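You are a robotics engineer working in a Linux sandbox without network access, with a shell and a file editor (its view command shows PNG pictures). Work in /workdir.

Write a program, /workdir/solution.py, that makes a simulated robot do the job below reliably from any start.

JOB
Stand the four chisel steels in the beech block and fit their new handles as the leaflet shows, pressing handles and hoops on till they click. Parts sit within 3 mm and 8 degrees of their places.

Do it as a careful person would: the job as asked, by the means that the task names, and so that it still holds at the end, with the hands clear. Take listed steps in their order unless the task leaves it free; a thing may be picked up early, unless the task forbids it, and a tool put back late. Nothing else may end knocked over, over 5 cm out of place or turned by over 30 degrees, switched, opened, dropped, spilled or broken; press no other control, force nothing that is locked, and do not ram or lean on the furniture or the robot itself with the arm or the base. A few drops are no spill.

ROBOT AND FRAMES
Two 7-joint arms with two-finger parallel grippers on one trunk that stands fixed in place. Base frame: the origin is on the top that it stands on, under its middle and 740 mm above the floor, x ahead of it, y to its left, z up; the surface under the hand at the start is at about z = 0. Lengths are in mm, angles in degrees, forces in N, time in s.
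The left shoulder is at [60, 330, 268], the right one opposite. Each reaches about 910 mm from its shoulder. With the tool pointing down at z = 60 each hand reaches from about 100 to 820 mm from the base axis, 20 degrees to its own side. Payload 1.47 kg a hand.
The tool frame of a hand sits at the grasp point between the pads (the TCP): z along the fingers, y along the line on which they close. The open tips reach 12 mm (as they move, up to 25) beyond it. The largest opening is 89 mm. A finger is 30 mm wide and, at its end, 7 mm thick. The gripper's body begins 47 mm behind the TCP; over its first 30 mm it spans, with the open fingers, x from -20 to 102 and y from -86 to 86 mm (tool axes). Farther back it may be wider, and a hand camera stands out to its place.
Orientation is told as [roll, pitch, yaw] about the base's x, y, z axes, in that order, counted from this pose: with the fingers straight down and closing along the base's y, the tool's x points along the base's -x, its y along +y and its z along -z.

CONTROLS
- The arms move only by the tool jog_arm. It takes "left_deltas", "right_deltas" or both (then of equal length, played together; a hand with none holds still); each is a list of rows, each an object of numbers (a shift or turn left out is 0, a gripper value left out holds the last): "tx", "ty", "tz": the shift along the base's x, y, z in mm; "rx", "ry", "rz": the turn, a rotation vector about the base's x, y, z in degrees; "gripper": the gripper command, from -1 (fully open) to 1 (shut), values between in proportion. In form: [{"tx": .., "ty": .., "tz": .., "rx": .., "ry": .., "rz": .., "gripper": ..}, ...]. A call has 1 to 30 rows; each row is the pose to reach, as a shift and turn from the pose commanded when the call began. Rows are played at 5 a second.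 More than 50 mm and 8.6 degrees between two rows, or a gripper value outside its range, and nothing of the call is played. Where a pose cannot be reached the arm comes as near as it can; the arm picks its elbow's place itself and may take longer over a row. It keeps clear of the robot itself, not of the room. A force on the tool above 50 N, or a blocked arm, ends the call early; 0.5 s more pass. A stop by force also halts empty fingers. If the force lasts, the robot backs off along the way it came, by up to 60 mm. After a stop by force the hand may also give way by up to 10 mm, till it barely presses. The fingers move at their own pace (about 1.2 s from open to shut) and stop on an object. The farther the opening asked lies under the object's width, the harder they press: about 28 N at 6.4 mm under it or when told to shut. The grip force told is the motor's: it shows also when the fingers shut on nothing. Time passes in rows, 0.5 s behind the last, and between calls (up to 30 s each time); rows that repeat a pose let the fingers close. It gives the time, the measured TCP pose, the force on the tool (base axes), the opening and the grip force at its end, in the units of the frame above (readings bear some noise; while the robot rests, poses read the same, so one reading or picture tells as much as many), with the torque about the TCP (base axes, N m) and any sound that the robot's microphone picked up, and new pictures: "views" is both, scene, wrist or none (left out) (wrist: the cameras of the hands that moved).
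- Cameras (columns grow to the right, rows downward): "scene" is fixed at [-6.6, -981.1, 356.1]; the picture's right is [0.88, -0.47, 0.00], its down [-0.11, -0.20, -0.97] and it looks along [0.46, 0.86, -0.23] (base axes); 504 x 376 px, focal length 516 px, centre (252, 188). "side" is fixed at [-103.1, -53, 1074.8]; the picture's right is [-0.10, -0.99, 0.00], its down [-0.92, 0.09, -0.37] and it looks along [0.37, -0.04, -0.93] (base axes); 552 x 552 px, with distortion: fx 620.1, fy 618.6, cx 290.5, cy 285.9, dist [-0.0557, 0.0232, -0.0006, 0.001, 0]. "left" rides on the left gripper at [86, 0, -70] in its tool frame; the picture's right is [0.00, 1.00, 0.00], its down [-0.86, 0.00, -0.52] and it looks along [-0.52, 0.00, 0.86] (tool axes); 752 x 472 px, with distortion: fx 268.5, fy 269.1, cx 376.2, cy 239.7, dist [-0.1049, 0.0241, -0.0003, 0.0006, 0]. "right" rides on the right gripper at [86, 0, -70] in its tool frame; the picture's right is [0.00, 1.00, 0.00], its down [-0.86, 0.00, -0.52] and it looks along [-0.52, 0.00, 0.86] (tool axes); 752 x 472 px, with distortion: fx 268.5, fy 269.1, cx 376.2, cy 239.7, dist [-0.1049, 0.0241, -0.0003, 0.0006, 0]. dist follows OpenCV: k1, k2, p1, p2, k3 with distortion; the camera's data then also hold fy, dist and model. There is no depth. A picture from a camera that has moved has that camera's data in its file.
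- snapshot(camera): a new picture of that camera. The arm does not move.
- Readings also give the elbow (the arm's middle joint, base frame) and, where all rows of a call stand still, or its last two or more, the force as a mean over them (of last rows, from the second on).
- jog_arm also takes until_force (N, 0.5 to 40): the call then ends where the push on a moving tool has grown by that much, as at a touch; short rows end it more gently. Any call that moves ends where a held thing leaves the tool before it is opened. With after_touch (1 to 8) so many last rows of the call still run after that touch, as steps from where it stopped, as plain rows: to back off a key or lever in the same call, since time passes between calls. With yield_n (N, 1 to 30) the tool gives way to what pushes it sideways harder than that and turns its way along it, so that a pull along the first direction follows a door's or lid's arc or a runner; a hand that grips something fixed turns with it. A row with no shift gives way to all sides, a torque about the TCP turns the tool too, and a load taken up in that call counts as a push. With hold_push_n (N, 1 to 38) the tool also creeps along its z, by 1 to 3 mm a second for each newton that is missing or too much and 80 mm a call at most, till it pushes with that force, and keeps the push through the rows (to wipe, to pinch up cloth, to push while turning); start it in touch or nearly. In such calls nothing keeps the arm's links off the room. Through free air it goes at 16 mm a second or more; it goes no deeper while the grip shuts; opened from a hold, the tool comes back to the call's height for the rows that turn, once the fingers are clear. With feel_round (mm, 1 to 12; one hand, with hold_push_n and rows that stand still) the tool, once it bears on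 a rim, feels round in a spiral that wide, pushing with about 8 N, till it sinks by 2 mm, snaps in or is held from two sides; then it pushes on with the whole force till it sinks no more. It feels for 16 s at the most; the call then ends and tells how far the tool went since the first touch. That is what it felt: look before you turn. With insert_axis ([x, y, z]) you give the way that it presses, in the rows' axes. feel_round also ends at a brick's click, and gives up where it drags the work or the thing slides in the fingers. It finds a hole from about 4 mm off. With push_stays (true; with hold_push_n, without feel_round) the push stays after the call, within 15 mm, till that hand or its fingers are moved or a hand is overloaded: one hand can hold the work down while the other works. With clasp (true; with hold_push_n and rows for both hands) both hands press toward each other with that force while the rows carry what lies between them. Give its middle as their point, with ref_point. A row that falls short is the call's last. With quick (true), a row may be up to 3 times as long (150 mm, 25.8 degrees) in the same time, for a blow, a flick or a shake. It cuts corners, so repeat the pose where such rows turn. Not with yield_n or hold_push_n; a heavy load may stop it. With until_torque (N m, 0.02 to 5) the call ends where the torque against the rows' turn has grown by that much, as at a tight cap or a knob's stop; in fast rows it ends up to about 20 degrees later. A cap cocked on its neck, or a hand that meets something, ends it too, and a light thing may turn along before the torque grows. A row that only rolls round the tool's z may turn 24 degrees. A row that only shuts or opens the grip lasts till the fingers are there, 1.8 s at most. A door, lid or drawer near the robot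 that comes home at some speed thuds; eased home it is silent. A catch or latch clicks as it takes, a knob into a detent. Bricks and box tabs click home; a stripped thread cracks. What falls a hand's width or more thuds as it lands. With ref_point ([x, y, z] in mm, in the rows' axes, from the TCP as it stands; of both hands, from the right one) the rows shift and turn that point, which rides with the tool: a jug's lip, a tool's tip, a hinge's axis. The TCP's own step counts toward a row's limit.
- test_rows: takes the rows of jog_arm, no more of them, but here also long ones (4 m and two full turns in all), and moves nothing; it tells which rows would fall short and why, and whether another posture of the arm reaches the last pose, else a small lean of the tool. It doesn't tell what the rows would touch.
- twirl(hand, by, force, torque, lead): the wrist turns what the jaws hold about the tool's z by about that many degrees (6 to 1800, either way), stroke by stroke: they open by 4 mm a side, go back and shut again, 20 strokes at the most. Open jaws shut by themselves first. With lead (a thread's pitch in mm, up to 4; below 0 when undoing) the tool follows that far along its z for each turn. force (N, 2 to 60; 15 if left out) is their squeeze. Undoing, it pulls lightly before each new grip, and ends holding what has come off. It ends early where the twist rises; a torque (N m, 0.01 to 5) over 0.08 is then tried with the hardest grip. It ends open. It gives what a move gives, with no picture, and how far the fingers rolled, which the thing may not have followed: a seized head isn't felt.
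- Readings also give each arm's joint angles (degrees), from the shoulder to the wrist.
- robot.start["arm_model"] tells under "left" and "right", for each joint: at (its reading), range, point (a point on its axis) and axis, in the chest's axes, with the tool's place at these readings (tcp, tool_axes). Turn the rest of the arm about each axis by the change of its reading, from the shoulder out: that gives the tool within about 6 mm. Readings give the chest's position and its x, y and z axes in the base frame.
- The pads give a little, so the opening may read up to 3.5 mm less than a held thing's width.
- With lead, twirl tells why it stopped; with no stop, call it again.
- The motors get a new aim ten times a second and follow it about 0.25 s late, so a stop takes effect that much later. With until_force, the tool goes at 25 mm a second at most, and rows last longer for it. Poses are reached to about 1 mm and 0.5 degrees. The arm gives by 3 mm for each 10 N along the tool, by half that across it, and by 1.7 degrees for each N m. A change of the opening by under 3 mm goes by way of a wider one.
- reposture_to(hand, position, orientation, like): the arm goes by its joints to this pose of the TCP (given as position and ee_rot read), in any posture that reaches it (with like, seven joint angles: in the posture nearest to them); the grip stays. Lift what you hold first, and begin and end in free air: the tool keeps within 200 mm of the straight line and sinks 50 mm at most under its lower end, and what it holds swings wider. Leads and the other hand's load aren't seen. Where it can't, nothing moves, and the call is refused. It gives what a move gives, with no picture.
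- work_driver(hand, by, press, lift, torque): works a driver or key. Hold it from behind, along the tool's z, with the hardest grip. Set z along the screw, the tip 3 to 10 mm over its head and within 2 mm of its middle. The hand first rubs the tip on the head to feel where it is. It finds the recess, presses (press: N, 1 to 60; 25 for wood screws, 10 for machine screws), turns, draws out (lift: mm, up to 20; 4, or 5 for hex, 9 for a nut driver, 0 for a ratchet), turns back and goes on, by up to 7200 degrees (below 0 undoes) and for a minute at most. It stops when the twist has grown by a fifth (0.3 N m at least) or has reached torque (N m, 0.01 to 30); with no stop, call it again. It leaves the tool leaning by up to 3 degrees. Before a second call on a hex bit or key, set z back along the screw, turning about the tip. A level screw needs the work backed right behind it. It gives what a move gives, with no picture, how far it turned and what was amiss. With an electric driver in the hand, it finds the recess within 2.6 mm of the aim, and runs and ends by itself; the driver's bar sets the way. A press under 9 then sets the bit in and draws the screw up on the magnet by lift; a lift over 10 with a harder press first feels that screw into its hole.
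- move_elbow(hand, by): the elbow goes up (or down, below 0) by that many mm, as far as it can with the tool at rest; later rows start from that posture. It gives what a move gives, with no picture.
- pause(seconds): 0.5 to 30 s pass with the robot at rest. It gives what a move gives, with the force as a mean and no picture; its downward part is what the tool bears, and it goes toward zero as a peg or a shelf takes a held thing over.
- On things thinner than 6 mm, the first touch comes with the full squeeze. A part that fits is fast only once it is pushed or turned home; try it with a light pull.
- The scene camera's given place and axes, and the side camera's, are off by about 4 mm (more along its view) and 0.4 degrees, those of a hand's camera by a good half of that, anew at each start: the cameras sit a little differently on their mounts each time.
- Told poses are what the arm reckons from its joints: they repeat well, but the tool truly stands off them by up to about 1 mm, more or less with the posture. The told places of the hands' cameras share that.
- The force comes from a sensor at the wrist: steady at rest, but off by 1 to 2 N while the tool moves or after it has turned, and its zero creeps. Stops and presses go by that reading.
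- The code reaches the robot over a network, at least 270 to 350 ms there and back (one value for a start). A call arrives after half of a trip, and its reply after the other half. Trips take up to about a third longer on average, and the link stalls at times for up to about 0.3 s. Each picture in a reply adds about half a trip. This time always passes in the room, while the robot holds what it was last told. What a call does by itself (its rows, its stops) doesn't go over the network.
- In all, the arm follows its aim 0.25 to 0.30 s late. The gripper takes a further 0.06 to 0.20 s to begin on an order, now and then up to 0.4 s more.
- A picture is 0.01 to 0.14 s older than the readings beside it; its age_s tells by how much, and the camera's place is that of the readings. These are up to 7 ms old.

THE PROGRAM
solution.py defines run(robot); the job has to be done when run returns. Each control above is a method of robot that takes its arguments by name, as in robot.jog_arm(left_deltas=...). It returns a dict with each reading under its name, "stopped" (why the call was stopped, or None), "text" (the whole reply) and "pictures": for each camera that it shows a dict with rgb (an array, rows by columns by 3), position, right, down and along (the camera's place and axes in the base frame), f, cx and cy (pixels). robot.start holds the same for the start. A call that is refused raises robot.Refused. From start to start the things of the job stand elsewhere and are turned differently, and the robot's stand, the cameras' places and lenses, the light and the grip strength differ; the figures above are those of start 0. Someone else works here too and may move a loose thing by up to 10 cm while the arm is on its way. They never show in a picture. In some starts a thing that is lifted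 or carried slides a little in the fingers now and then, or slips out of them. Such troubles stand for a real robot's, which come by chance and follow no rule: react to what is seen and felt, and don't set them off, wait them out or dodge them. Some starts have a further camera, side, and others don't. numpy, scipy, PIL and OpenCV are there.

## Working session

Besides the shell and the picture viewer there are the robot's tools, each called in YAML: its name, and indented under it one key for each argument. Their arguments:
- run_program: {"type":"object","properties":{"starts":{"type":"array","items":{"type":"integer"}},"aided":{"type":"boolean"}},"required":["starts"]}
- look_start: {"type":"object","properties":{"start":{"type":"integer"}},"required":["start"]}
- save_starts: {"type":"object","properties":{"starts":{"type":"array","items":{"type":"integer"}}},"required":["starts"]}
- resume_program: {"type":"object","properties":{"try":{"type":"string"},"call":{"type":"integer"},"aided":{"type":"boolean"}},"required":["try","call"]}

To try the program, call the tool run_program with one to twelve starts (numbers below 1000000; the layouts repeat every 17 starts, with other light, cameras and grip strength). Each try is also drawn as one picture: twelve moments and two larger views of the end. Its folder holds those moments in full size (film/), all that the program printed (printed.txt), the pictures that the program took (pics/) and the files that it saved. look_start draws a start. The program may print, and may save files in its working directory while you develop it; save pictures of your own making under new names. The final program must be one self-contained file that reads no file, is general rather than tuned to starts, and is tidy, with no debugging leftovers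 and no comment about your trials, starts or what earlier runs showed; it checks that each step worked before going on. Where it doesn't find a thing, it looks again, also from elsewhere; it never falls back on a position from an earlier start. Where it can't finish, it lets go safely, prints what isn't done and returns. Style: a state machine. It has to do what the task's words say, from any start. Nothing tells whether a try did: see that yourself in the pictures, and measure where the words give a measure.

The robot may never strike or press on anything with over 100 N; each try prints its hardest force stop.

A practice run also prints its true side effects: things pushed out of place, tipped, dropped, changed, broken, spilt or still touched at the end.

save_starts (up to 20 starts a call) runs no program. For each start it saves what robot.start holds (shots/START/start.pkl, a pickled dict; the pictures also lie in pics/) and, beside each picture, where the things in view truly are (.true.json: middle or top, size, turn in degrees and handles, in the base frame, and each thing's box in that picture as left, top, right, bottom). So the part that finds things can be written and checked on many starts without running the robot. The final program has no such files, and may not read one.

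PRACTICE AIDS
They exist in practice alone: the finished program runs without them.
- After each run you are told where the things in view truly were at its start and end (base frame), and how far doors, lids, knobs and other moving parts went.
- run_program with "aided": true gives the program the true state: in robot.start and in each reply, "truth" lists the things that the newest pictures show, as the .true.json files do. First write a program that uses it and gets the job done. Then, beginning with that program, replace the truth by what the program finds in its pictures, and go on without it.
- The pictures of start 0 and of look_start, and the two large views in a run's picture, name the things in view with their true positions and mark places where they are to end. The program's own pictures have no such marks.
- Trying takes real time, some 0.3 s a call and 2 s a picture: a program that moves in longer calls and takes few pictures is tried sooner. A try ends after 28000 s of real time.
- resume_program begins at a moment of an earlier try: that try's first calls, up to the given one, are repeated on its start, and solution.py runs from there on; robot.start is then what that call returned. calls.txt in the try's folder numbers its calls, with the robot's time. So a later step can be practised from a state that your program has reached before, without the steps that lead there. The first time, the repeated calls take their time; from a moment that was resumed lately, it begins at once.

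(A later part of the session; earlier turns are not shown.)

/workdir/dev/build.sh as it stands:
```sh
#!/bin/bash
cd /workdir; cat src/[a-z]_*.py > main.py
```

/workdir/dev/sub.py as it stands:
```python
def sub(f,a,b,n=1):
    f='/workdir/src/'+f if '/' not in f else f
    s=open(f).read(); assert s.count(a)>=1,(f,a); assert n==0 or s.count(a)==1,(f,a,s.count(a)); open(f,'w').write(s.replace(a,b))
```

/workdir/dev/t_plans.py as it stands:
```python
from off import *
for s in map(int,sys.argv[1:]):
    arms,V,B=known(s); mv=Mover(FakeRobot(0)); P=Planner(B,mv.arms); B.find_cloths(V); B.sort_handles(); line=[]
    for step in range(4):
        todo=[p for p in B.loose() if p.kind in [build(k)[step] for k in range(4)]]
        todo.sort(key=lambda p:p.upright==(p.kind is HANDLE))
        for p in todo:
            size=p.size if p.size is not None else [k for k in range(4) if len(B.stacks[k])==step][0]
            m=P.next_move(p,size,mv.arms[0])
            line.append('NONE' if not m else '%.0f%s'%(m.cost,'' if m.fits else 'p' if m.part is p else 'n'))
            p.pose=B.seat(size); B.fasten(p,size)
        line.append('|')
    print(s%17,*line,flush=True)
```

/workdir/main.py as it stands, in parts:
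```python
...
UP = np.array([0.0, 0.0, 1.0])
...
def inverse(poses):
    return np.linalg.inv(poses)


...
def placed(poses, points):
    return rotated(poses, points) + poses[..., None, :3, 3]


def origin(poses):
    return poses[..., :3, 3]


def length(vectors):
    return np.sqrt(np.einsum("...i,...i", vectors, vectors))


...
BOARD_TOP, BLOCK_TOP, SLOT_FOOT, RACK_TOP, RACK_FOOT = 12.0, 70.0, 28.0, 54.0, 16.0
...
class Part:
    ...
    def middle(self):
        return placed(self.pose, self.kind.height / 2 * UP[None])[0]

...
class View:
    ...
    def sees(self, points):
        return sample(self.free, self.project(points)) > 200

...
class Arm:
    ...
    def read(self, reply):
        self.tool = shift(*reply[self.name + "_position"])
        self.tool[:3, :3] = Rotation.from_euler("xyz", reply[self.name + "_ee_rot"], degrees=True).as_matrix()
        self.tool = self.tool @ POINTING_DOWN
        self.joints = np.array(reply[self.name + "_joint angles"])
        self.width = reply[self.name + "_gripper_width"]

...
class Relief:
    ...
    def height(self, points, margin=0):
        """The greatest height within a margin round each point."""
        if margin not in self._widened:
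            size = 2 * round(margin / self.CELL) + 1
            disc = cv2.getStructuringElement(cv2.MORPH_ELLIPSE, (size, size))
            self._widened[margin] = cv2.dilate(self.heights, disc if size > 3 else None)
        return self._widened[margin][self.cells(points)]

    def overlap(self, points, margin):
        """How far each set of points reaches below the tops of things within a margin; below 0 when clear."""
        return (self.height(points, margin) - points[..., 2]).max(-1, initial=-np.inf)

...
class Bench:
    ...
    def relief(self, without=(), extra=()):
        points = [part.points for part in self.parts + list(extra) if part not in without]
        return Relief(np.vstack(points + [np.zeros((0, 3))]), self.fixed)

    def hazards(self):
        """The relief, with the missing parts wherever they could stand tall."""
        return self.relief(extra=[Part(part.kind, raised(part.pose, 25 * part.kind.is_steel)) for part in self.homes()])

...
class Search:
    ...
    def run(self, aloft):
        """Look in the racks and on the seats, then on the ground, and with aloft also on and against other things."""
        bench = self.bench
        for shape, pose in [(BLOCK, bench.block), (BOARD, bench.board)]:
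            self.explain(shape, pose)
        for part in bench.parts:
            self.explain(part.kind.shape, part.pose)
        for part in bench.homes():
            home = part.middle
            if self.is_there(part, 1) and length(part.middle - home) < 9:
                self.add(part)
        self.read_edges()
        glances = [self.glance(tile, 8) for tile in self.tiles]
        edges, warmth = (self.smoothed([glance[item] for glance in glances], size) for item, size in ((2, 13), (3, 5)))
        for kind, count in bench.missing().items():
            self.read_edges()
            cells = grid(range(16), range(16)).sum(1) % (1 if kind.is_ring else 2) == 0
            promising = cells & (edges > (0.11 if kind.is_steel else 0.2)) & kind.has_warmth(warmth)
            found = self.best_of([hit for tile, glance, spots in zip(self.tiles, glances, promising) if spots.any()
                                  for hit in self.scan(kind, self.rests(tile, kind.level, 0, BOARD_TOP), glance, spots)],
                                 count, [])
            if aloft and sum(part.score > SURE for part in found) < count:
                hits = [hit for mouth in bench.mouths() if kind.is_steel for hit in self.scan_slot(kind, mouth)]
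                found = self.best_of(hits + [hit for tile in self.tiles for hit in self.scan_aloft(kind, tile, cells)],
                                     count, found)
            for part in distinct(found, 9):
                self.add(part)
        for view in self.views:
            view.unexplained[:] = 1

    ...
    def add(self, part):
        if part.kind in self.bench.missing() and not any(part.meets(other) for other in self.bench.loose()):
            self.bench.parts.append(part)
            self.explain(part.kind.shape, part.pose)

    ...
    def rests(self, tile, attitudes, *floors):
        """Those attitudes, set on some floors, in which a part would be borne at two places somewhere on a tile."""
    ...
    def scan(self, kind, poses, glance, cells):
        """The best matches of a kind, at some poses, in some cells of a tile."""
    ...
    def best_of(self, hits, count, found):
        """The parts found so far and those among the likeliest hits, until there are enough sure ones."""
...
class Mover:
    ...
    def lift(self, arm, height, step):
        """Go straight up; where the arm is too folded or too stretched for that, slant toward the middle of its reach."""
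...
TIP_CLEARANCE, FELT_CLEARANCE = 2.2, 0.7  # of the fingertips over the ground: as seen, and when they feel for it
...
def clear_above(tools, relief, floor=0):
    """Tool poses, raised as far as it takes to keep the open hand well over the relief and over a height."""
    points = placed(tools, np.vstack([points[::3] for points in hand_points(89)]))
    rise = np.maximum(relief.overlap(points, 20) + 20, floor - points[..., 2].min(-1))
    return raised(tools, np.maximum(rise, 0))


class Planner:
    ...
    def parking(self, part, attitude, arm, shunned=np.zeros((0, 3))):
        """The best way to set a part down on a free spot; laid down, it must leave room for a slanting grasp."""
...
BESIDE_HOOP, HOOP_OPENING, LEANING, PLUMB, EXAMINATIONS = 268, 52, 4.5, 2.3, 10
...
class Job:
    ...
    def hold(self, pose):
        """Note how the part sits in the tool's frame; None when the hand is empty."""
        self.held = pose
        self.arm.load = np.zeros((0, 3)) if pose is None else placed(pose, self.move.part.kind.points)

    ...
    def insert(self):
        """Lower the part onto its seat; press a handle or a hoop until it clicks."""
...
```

```bash
cd /workdir; cat src/h_plan.py; grep -n '.\{121,\}' src/*.py; python - <<'E'
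import ast, collections, re
src=open('main.py').read(); t=ast.parse(src)
defs=set()
for n in ast.walk(t):
    if isinstance(n,(ast.FunctionDef,ast.ClassDef)): defs.add(n.name)
    if isinstance(n,ast.Name) and isinstance(n.ctx,ast.Store): defs.add(n.id)
    if isinstance(n,ast.Attribute) and isinstance(n.ctx,ast.Store): defs.add(n.attr)
    if isinstance(n,ast.arg): defs.add(n.arg)
loads=collections.Counter()
for n in ast.walk(t):
    if isinstance(n,ast.Name) and isinstance(n.ctx,ast.Load): loads[n.id]+=1
    if isinstance(n,ast.Attribute) and isinstance(n.ctx,ast.Load): loads[n.attr]+=1
print('never read:',sorted(d for d in defs if not loads[d]))
# unused locals/args per function
for f in ast.walk(t):
    if isinstance(f,ast.FunctionDef):
        st={n.id for n in ast.walk(f) if isinstance(n,ast.Name) and isinstance(n.ctx,ast.Store)}|{a.arg for a in f.args.args}
        ld={n.id for n in ast.walk(f) if isinstance(n,ast.Name) and isinstance(n.ctx,ast.Load)}
        u=st-ld-{'_','self'}
        if u: print(f.name,u)
E
```

```text
# ---------------------------------------------------------------- planning

LOOKING_HEIGHT = 178
EASY, AWKWARD, PINCHING = 8, 22, 9  # costs: of moves, and of fingertips that come near a cloth
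TIP_CLEARANCE, FELT_CLEARANCE = 2.2, 0.7  # of the fingertips over the ground: as seen, and when they feel for it
SETTLING_TILT = 28  # a ring that is let go at this tilt settles flat
SPINS = np.arange(0, 360, 15)
CAMERA = np.array([[86.0, 0.0, -70.0]])

Move = collections.namedtuple("Move", "cost part arm pick grasp width opening goal fits")


def radius_by_height(points):
    """The outline that points sweep out round the z axis, as a function of height."""
    radii = np.zeros(1000)
    np.maximum.at(radii, np.round(points[:, 2]).astype(int) + 500, length(points[:, :2]))
    radii = np.maximum(radii, np.minimum(np.roll(radii, 1), np.roll(radii, -1)))
    return lambda heights: radii[np.round(heights).astype(int) + 500]


class Hold:
    """The ways to hold a part by one stretch of it: tool poses in its frame, before any roll about its axis."""

    def __init__(self, kind, low, high, width, is_round):
        self.width, self.is_round = width, is_round
        half, tip, step = (high - low) / 2, fingertip(width), 2.5 if kind is HANDLE else 1.25
        tilt, aside, depth = grid(SPINS, spaced(-12 - half, 12 + half, 2 * step), spaced(-half, half + 14, step)).T
        tools = shift(z=low + half) @ turn(y=tilt) @ POINTING_DOWN @ shift(aside, 0, depth - tip)
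        x, _, z = np.moveaxis(placed(inverse(tools), spaced(low, high, 1)[:, None] * UP), -1, 0)
        inside = np.minimum(15 - np.abs(x), np.minimum(tip - z, z - tip + 36))
        borne = np.clip(inside / 4 + 0.5, 0, 1).mean(1) * 2 * half
        face = grid(spaced(-17, 17, 4), [width / 2], spaced(tip - 66, tip + 2, 4))

        def clear_of(points, slack):
            outline, faces = radius_by_height(points), (placed(some, face) for some in np.array_split(tools, 24))
            return np.concatenate([(length(some[..., :2]) + slack > outline(some[..., 2])).all(1) for some in faces])

        keep = (borne > (4.5 if kind.is_ring else 7)) & clear_of(kind.points, 0.7)
        below = [other.points + (other.seat - kind.seat) * UP for other in build(3) if other.seat < kind.seat]
        self.tools, self.tilt = tools[keep], tilt[keep]
        self.suits_seat = clear_of(np.vstack(below + [0 * UP]), 0)[keep] & (not kind.is_steel or low > kind.entry)
        self.cost = (2 * min(2 * half, 20) / borne[keep].clip(0, 20) - 2
                     + 0.1 * (8 - inside[keep].clip(0, 8).mean(1)) + (aside[keep] / 40) ** 2)
        sight = origin(inverse(self.tools)) - CAMERA
        is_end_on = length(placed(self.tools, CAMERA)[:, 0, :2]) < 30
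        fingers_hide_blade = kind.is_steel * is_round * (-sight[:, 0] > 0.7 * sight[:, 2])
        self.blindness = 9 * is_end_on + 25 * fingers_hide_blade  # a cost: the camera doesn't see the part's foot
        self.lever = abs(low + half - 0.45 * kind.height)
        self.corners = grid((-15, 15), (-width / 2 - 8, width / 2 + 8), [tip])
        self.jaws = np.vstack([self.corners - back * UP for back in (0, 15, 30)])

    def rolls(self, fitting):
        """The rolls about the part's axis that are tried; a blade that is to be fitted is taken squarely."""
        most = 8 if fitting else 32
        return SPINS if self.is_round else grid((0, 180), spaced(-most, most, 8)).sum(1)


@functools.cache
def holds_of(kind):
    return [Hold(kind, *stretch) for stretch in kind.holds]


def tilt_cost(tools):
    """What it costs to hold the tool off the vertical, and to close it along a slope."""
    tilt, slope = 180 - lean(tools), np.degrees(np.arcsin(np.abs(tools[..., 2, 1]).clip(0, 1)))
    return np.where((tilt < 68) & (slope < 22), (tilt / 45) ** 4 + tilt / 25 + (slope / 12) ** 2, np.inf)


def crowding(tools, width, opening, others, everything, clearance=TIP_CLEARANCE):
    """0 where the hand has room to spare round a part, more where it is tight, infinite where it would touch."""
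    pads, knuckles, body = hand_points(round(opening))
    pads = np.vstack([pads, hand_points(round(width))[0][::2]])
    cost = np.zeros(len(tools))
    for points, relief, margin, above, wish in ((pads, others, 2, clearance, 6), (body, everything, 8, 7, 16),
                                                (knuckles, others, 6, 5, 12)):
        free = np.isfinite(cost)
        points = placed(tools[free], points)
        tight = relief.overlap(points, wish) > 0
        cost[free] += np.where(relief.overlap(points, margin) < -above, tight, np.inf)
    return cost


def reach_cost(arm, tools, relief):
    """The strain of holding the tool at some poses and a hand's width over them."""
    joints, strain = arm.postures(np.concatenate([tools, raised(tools, 80)]))
    strain[relief.overlap(arm.link_points(joints), 12) > -9] = np.inf
    return strain.reshape(2, -1).max(0) + arm.reluctance(tools)


def clear_above(tools, relief, floor=0):
    """Tool poses, raised as far as it takes to keep the open hand well over the relief and over a height."""
    points = placed(tools, np.vstack([points[::3] for points in hand_points(89)]))
    rise = np.maximum(relief.overlap(points, 20) + 20, floor - points[..., 2].min(-1))
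    return raised(tools, np.maximum(rise, 0))


class Planner:
    """Chooses viewpoints, grasps and places to set things down.

    in_hand: the move that is under way, when only another goal is looked for.
    """

    def __init__(self, bench, arms, in_hand=None):
        self.bench, self.arms, self.in_hand = bench, arms, in_hand

    def nearest_arm(self, point):
        return min(self.arms, key=lambda arm: length(point - arm.shoulder))

    def viewpoint(self, points, arm, earlier, face=None):
        """A tool pose from which the arm's camera shows some points well, and from another side than before.

        It is well over the bench, unless it is for a close look at a face that looks some way.
        """
        relief, middle, is_close = self.bench.hazards(), points.mean(0), face is not None
        yaw, pitch, aside = grid(SPINS[::2], (-25, -12, 0, 12, 25), (-50, 0, 40)).T
        tools = shift(*middle) @ turn(z=yaw) @ turn(y=pitch) @ POINTING_DOWN @ shift(-aside, 0, 60 * is_close - 100)
        tools = clear_above(tools, relief, LOOKING_HEIGHT * (not is_close))
        eyes = placed(tools, CAMERA)
        around = self.bench.relief([part for part in self.bench.parts if length(part.points - middle).min() < 12])
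        shown = ~around.hides(points[::len(points) // 30 + 1], eyes)
        x, _, z = (placed(inverse(tools), middle[None]) - CAMERA)[:, 0].T
        distances = length(eyes[:, 0] - middle)
        sights = (eyes[:, 0] - middle) / distances[:, None]
        slant = sights @ face - 0.72 if is_close else sights[:, 2] - 0.85
        cost = (6 * (1 - shown.mean(1)) + distances / (20 if is_close else 60) + (slant / 0.13) ** 2
                + ((np.degrees(np.arctan2(-x, z)) - 28) / 25) ** 2
                + reach_cost(arm, tools, relief) + self.spin_cost(arm, tools, arm.tool[None]))
        for view in earlier:
            likeness = sights @ (view.eye - middle) / length(view.eye - middle)
            cost += (3 if is_close else 12) * np.maximum(0, likeness - 0.7)
        if not np.isfinite(cost.min()):
            raise Setback("no viewpoint is within reach")
        return tools[cost.argmin()]

    def across_row(self, size, height, favourite):
        """An arm, and a tool pose over a slot with the fingers on either side of the row."""
        tools, relief = self.bench.slot(size, height) @ turn(z=(90, -90)) @ POINTING_DOWN, self.bench.relief()
        costs = np.array([reach_cost(arm, tools, relief) + self.spin_cost(arm, tools, arm.tool[None])
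                          + (arm is not favourite) for arm in self.arms])
        arm, spin = np.unravel_index(costs.argmin(), costs.shape)
        return self.arms[arm], tools[spin]

    @staticmethod
    def spin_cost(arm, tools, before):
        return np.abs(arm.polar(tools)[:, 5] - arm.polar(before)[:, 5]) / 400

    def picks(self, part, attitude, fitting):
        """Grasps with room where a part is, that suit the attitude in which it is to be let go.

        Gives rows of (cost, tool pose, grasp, width, opening, how far the part has to fall in the end).
        """
        under = [other for other in self.bench.parts if other.fitted and length((other.middle - part.middle)[:2]) < 12]
        others = self.bench.relief([part] + under)
        kind, everything, rows = part.kind, Relief(part.points, others), []
        foot, clearance = placed(attitude, kind.points)[:, 2].min(), FELT_CLEARANCE if kind.is_steel else TIP_CLEARANCE
        for hold in holds_of(kind):
            fall = np.maximum(0, foot + TIP_CLEARANCE + 0.1 - placed(attitude @ hold.tools, hold.corners)[..., 2].min(1))
            fall *= not fitting
            base = hold.cost + fall / 4 + tilt_cost(attitude @ hold.tools) + hold.lever * lean(part.pose) / 5000
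            base += fitting * (2.5 * (not hold.is_round) + hold.blindness)
            base[(fall > 13) | ~hold.suits_seat & bool(fitting or under)] = np.inf
            usable = np.flatnonzero(np.isfinite(base))
            for roll, spare in itertools.product(hold.rolls(fitting), (16, 9)):
                rolled = turn(z=roll) @ hold.tools[usable]
                tools = part.pose @ rolled
                cost = base[usable] + tilt_cost(tools) + (spare < 10) * 1.2
                cost += kind.is_steel * abs(np.sin(np.radians(roll)))
                jaws = placed(tools, hold.jaws)
                cost += sum(PINCHING * (self.bench.cloths.overlap(jaws, margin) > 0) for margin in (4, 10, 16))
                cost[others.overlap(placed(tools, hold.corners), 0) > -clearance] = np.inf
                for tilt in np.unique(hold.tilt[usable][np.isfinite(cost)]):
                    group = np.flatnonzero(np.isfinite(cost) & (hold.tilt[usable] == tilt))
                    group = group[np.argsort(cost[group])]
                    group = np.r_[group[:3], group[3::len(group) // 14 + 1]]
                    total = cost[group] + crowding(tools[group], hold.width, hold.width + spare, others, everything,
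                                                   clearance)
                    best = group[total.argmin()]
                    grasp = rolled[best] if kind.is_steel and fitting else hold.tools[usable[best]]
                    rows.append((total.min(), tools[best], grasp, hold.width, hold.width + spare, fall[usable[best]]))
        return sorted((row for row in rows if np.isfinite(row[0])), key=lambda row: row[0])

    def ways_to_hold(self, part, attitude, fitting, favourite):
        """Rows of (cost, arm, a row of picks), the best first; of a part in the hand, only the way it is held."""
        if self.in_hand:
            _, _, arm, pick, grasp, width, opening, _, _ = self.in_hand
            lowest = placed(attitude @ grasp, hand_points(round(width))[0])[:, 2].min()
            fall = max(0, placed(attitude, part.kind.points)[:, 2].min() + TIP_CLEARANCE + 0.1 - lowest) * (not fitting)
            cost = tilt_cost(attitude @ grasp) + fall / 4
            return [(cost, arm, (cost, pick, grasp, width, opening, fall))] * bool(cost < np.inf and fall < 13)
        picks, relief = self.picks(part, attitude, fitting), self.bench.relief([part])
        costs, tools = (np.array([row[item] for row in picks]) for item in (0, 1))
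        ways = [(cost, arm, row) for arm in self.arms if picks
                for cost, row in zip(costs + reach_cost(arm, tools, relief) + (arm is not favourite)
                                     + self.spin_cost(arm, tools, arm.tool[None]), picks) if np.isfinite(cost)]
        return sorted(ways, key=lambda way: way[0])

    def best_move(self, part, goals, goal_costs, favourite, stack=None):
        """The best way to bring a part to one of some goal poses that lean alike, or None.

        stack: the parts that it is fitted onto; None where it is only set down.
        """
        if not np.isfinite(goal_costs).any():
            return None
        fits = stack is not None
        others, beside = self.bench.relief([part]), self.bench.relief([part] + (stack or []))
        ways = self.ways_to_hold(part, goals[0], fits, favourite)
        standing = placed(goals[::len(SPINS)], part.kind.points).reshape(-1, 3)
        everything, best = Relief(standing, others) if lean(goals[0]) < 8 else others, None
        for cost, arm, (_, pick, grasp, width, opening, fall) in ways[:120]:
            if best and cost + goal_costs.min() > best.cost - 0.4:
                break
            tools = raised(goals, fall) @ grasp
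            total = goal_costs + crowding(tools, width, opening, beside, everything)
            free = np.argsort(total)[:min(48, np.isfinite(total).sum())]
            if len(free):
                total = (cost + total[free] + reach_cost(arm, tools[free], others)
                         + self.spin_cost(arm, tools[free], pick[None]))
                if total.min() < (best.cost if best else np.inf):
                    best = Move(total.min(), part, arm, pick, grasp, width, opening, goals[free[total.argmin()]], fits)
        if best and part.kind.is_steel and not self.in_hand:  # it is set down with the roll that it has between the pads
            grasp = inverse(part.pose) @ best.pick
            best = best._replace(grasp=grasp, goal=best.goal @ best.grasp @ inverse(grasp))
        return best

    def fitting(self, part, size, arm):
        """The best way to fit a part to a chisel."""
        goals = self.bench.seat(size) @ turn(z=(0, 180) if part.kind.is_steel else SPINS)
        return self.best_move(part, goals, np.zeros(len(goals)), arm, self.bench.stacks[size])

    def free_spots(self, part, relief, shunned):
        """Level places on the board with room round them and away from some points, and what they cost."""
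        spots = placed(self.bench.board, grid(np.arange(-95, 156, 10), np.arange(-360, 361, 10), [BOARD_TOP]))
        near, tall = relief.room(spots, BOARD_TOP + 1), relief.room(spots, 40)
        costs = (np.maximum(0, 50 - near) / 10 + np.maximum(0, 100 - tall) / 40 + length(spots - part.middle) / 400
                 + 3 * (length(spots - part.middle) < 50))
        usable, chosen = (near > 28) & (length(spots[:, None] - shunned) > 150).all(1), []
        for index in np.argsort(costs):
            if usable[index] and len(chosen) < 14 and (length(spots[chosen] - spots[index]) > 40).all():
                chosen.append(index)
        return spots[chosen], costs[chosen]

    def parking(self, part, attitude, arm, shunned=np.zeros((0, 3))):
        """The best way to set a part down on a free spot; laid down, it must leave room for a slanting grasp."""
        relief, kind = self.bench.relief([part]), part.kind
        spots, costs = self.free_spots(part, relief, shunned)
        if not len(spots):
            return None
        attitude = attitude @ shift(z=-kind.height / 2)
        attitude = raised(attitude, -placed(attitude, kind.points)[:, 2].min())
        goals = (shift(*spots.T)[:, None] @ turn(z=SPINS) @ attitude).reshape(-1, 4, 4)
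        points, costs = placed(goals, kind.points[::23]), np.repeat(costs, len(SPINS))
        costs[(relief.overlap(points, 12) > 1) | (self.bench.floor(points) == 0).any(1)] = np.inf
        if lean(attitude) > 45:
            low, high, width, _ = kind.holds[0]
            tools = (shift(*placed(goals, (low + high) / 2 * UP[None])[:, 0, :2].T, BOARD_TOP + 34)
                     @ turn(z=heading(goals[:, :3, 2])) @ turn(y=45) @ POINTING_DOWN)
            costs += crowding(tools, width, width + 16, relief, relief)
            costs += np.min([reach_cost(each, tools, relief) for each in self.arms], axis=0)
        return self.best_move(part, goals, costs, arm)

    def direct(self, part, size, arm):
        """The best way to fit a part, or to set it down so that it can be fitted; its cost includes what follows."""
        kind, options = part.kind, []
        if part.upright or not kind.is_ring:
            options.append((self.fitting(part, size, arm), 0))
        if not (options and options[0][0] and options[0][0].cost < EASY):
            lying = turn(y=kind.lying)
            if kind.is_steel:
                options += [(self.parking(part, lying @ turn(z=face), arm), 9) for face in (0, 180)]
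            else:
                options.append((self.parking(part, np.eye(4), arm), 4))
                if lean(part.pose) > 60:
                    options += [(self.parking(part, side, arm), 9 + 9 * kind.is_ring) for side in (lying, inverse(lying))]
                if kind.is_ring and not part.upright:
                    options += [(self.parking(part, turn(y=tilt), arm), 10) for tilt in (-SETTLING_TILT, SETTLING_TILT)]
        return cheapest(move._replace(cost=move.cost + later + 5 * part.parkings * (not move.fits))
                        for move, later in options if move)

    def next_move(self, part, size, arm):
        """The best next move toward fitting a part; that may be to put a neighbour out of the way."""
        options = [self.direct(part, size, arm)]
        if not options[0] or options[0].cost > AWKWARD:
            gaps = {other: length(part.points[::5] - other.middle).min() for other in self.bench.loose()
                    if other is not part and not other.kind.is_steel}
            for other in sorted((other for other in gaps if gaps[other] < 120), key=gaps.get)[:3]:
                self.bench.parts.remove(other)
                freed = self.direct(part, size, arm)
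                self.bench.parts.append(other)
                attitude = turn(y=other.kind.lying * (lean(other.pose) > 60))
                aside = (freed or not options[0]) and self.parking(other, attitude, arm, part.middle[None])
                if aside:
                    options.append(aside._replace(cost=aside.cost + 5 + (freed.cost if freed else 99 + gaps[other])))
        return cheapest(options)

    def another_goal(self, size, may_fit):
        """The move under way with its goal chosen anew: its seat, a free spot, or else where the part came from.

        A steel that has swung is laid down as it was taken, since it swings back then.
        """
        part, kind, arm = self.in_hand.part, self.in_hand.part.kind, self.in_hand.arm
        fitting, lying = may_fit and self.fitting(part, size, arm), turn(y=kind.lying)
        attitudes = [np.eye(4), lying, inverse(lying)]
        if kind.is_steel:
            attitudes = [lying, lying @ turn(z=180)]
            self.in_hand = self.in_hand._replace(grasp=inverse(part.pose) @ self.in_hand.pick)
        return (fitting or cheapest(self.parking(part, attitude, arm) for attitude in attitudes)
                or self.in_hand._replace(goal=part.pose, fits=False))


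def cheapest(moves):
    return min(filter(None, moves), key=lambda move: move.cost, default=None)
src/f_bench.py:225:        weights = np.array([view.sees(spots) * ((view.eye - spots) @ UP / length(view.eye - spots)) ** 8 for view in views])
src/f_bench.py:284:        """The level pose that a part is near, and axes and spreads for its errors there; None if it is far from level."""
src/f_bench.py:415:                                  for hit in self.scan(kind, self.rests(tile, kind.level, 0, BOARD_TOP), glance, spots)],
src/f_bench.py:514:        return self.relief.overlap(points, 0) > -slack and not buried and part.middle[2] > fixed.height(part.middle) - slack
src/g_mover.py:88:        """Go straight up; where the arm is too folded or too stretched for that, slant toward the middle of its reach."""
src/h_plan.py:159:            fall = np.maximum(0, foot + TIP_CLEARANCE + 0.1 - placed(attitude @ hold.tools, hold.corners)[..., 2].min(1))
src/h_plan.py:222:        if best and part.kind.is_steel and not self.in_hand:  # it is set down with the roll that it has between the pads
src/h_plan.py:275:                    options += [(self.parking(part, side, arm), 9 + 9 * kind.is_ring) for side in (lying, inverse(lying))]
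src/i_job.py:65:            self.size = min((size for size in range(4) if size not in self.plumb and self.examined[size] < EXAMINATIONS),
src/i_job.py:231:        self.mover.lift(self.arm, clear_above(self.arm.tool[None], self.bench.hazards())[0, 2, 3] - self.arm.tool[2, 3], 15)
never read: ['_', '__init__']
```

```bash
cd /workdir; cp -r src /tmp/src_v9; cp main.py /tmp/main_v9.py; python - <<'E'
import sys; sys.path.insert(0,'dev')
from sub import sub
sub('f_bench.py', """        weights = np.array([view.sees(spots) * ((view.eye - spots) @ UP / length(view.eye - spots)) ** 8 for view in views])
""", """        weights = np.array([view.sees(spots) * ((view.eye - spots) @ UP / length(view.eye - spots)) ** 8
                            for view in views])
""")
sub('f_bench.py', '''"""The level pose that a part is near, and axes and spreads for its errors there; None if it is far from level."""''',
 '''"""The level pose that a part is near, with axes and spreads for its errors; None if it is far from level."""''')
sub('f_bench.py', """            found = self.best_of([hit for tile, glance, spots in zip(self.tiles, glances, promising) if spots.any()
                                  for hit in self.scan(kind, self.rests(tile, kind.level, 0, BOARD_TOP), glance, spots)],
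                                 count, [])
""", """            hits = [hit for tile, glance, spots in zip(self.tiles, glances, promising) if spots.any()
                    for hit in self.scan(kind, self.rests(tile, kind.level, 0, BOARD_TOP), glance, spots)]
            found = self.best_of(hits, count, [])
""")
sub('f_bench.py', """        return self.relief.overlap(points, 0) > -slack and not buried and part.middle[2] > fixed.height(part.middle) - slack
""", """        return (self.relief.overlap(points, 0) > -slack and not buried
                and part.middle[2] > fixed.height(part.middle) - slack)
""")
sub('g_mover.py', '''"""Go straight up; where the arm is too folded or too stretched for that, slant toward the middle of its reach."""''',
 '''"""Go straight up; where the arm is too folded or too stretched for that, slant toward mid-reach."""''')
sub('h_plan.py', """            fall = np.maximum(0, foot + TIP_CLEARANCE + 0.1 - placed(attitude @ hold.tools, hold.corners)[..., 2].min(1))
""", """            lowest = placed(attitude @ hold.tools, hold.corners)[..., 2].min(1)
            fall = np.maximum(0, foot + TIP_CLEARANCE + 0.1 - lowest)
""")
sub('h_plan.py', """# it is set down with the roll that it has between the pads""", """# it is set down with the roll it has in the hand""")
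sub('h_plan.py', """                    options += [(self.parking(part, side, arm), 9 + 9 * kind.is_ring) for side in (lying, inverse(lying))]
""", """                    options += [(self.parking(part, side, arm), 9 + 9 * kind.is_ring)
                                for side in (lying, inverse(lying))]
""")
sub('i_job.py', """            self.size = min((size for size in range(4) if size not in self.plumb and self.examined[size] < EXAMINATIONS),
                            key=self.examined.__getitem__, default=None)
""", """            unsure = [size for size in range(4) if size not in self.plumb and self.examined[size] < EXAMINATIONS]
            self.size = min(unsure, key=self.examined.__getitem__, default=None)
""")
sub('i_job.py', """        self.mover.lift(self.arm, clear_above(self.arm.tool[None], self.bench.hazards())[0, 2, 3] - self.arm.tool[2, 3], 15)
""", """        clear = clear_above(self.arm.tool[None], self.bench.hazards())[0]
        self.mover.lift(self.arm, origin(clear)[2] - origin(self.arm.tool)[2], 15)
""")
E
bash dev/build.sh; grep -n -B3 -A3 '^# -----' main.py | cut -c1-70 | head -90; awk 'length>120' main.py | wc -l
```

```text
13-import numpy as np
14-from scipy.spatial.transform import Rotation
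15-
16:# ---------------------------------------------------------------- 
17-
18-UP = np.array([0.0, 0.0, 1.0])
19-POINTING_DOWN = np.diag([-1.0, 1.0, -1.0, 1.0])
--
102-    return points[on_face.any(1)]
103-
104-
105:# ----------------------------------------------------------------
106-
107-class Turned:
108-    """Edges of a body of revolution about z: its rims and its out
--
398-                  for view in views]
399-        self.colour = np.median(np.vstack(levels + [np.zeros(3)]),
400-
401:# ----------------------------------------------------------------
402-
403-LOG_LEVELS = np.log(np.arange(256) + 25).astype(np.float32)
404-PLAIN_EDGE = 0.05
--
674-        view.mask_gripper()
675-    return fitted
676-
677:# ----------------------------------------------------------------
678-
679-class Setback(Exception):
680-    """A step did not go as planned."""
--
836-
837-
838-
839:# ----------------------------------------------------------------
840-
841-class Relief:
842-    """Height map of what stands on the bench."""
--
1381-        return found
1382-
1383-
1384:# ---------------------------------------------------------------
1385-
1386-CARRYING_HEIGHT, TRAVEL_HEIGHT, TRAVEL_MARGIN = 150, 205, 18
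1387-
--
1549-                  orientation=angles.tolist(), like=arm.parked_jo
1550-
1551-
1552:# ---------------------------------------------------------------
1553-
1554-LOOKING_HEIGHT = 178
1555-EASY, AWKWARD, PINCHING = 8, 22, 9  # costs: of moves, and of fin
--
1864-    return min(filter(None, moves), key=lambda move: move.cost, d
1865-
1866-
1867:# ---------------------------------------------------------------
1868-
1869-# x, y, yaw and pitch of the left hand for a look over the bench;
1870-SURVEY = [(400, 130, 0, 0), (240, 240, 0, 15), (360, 480, 75, 0),
0
```

```bash
cd /workdir; python - <<'E'
import glob
for i,f in enumerate(sorted(glob.glob('src/[a-z]_*.py'))):
    s=open(f).read().strip('\n')+'\n'
    open(f,'w').write(('\n\n' if i else '')+s)
E
bash dev/build.sh; diff <(grep -v '^$' /tmp/main_v9.py) <(grep -v '^$' main.py) | grep -c '^[<>]'; grep -n -i -E 'debug|TODO|start [0-9]|trial|truth|open\(|pickle|imwrite|sleep' main.py; python dev/t_plans.py 34 | tail -2; cp main.py solution.py; python -c "import solution; print('ok')"; wc -l solution.py
```

```text
31
0 0 1 1 10p | 1 1 5 1 | 19p 3 1 1 | 3 3 1 9p |
ok
2320 solution.py
```

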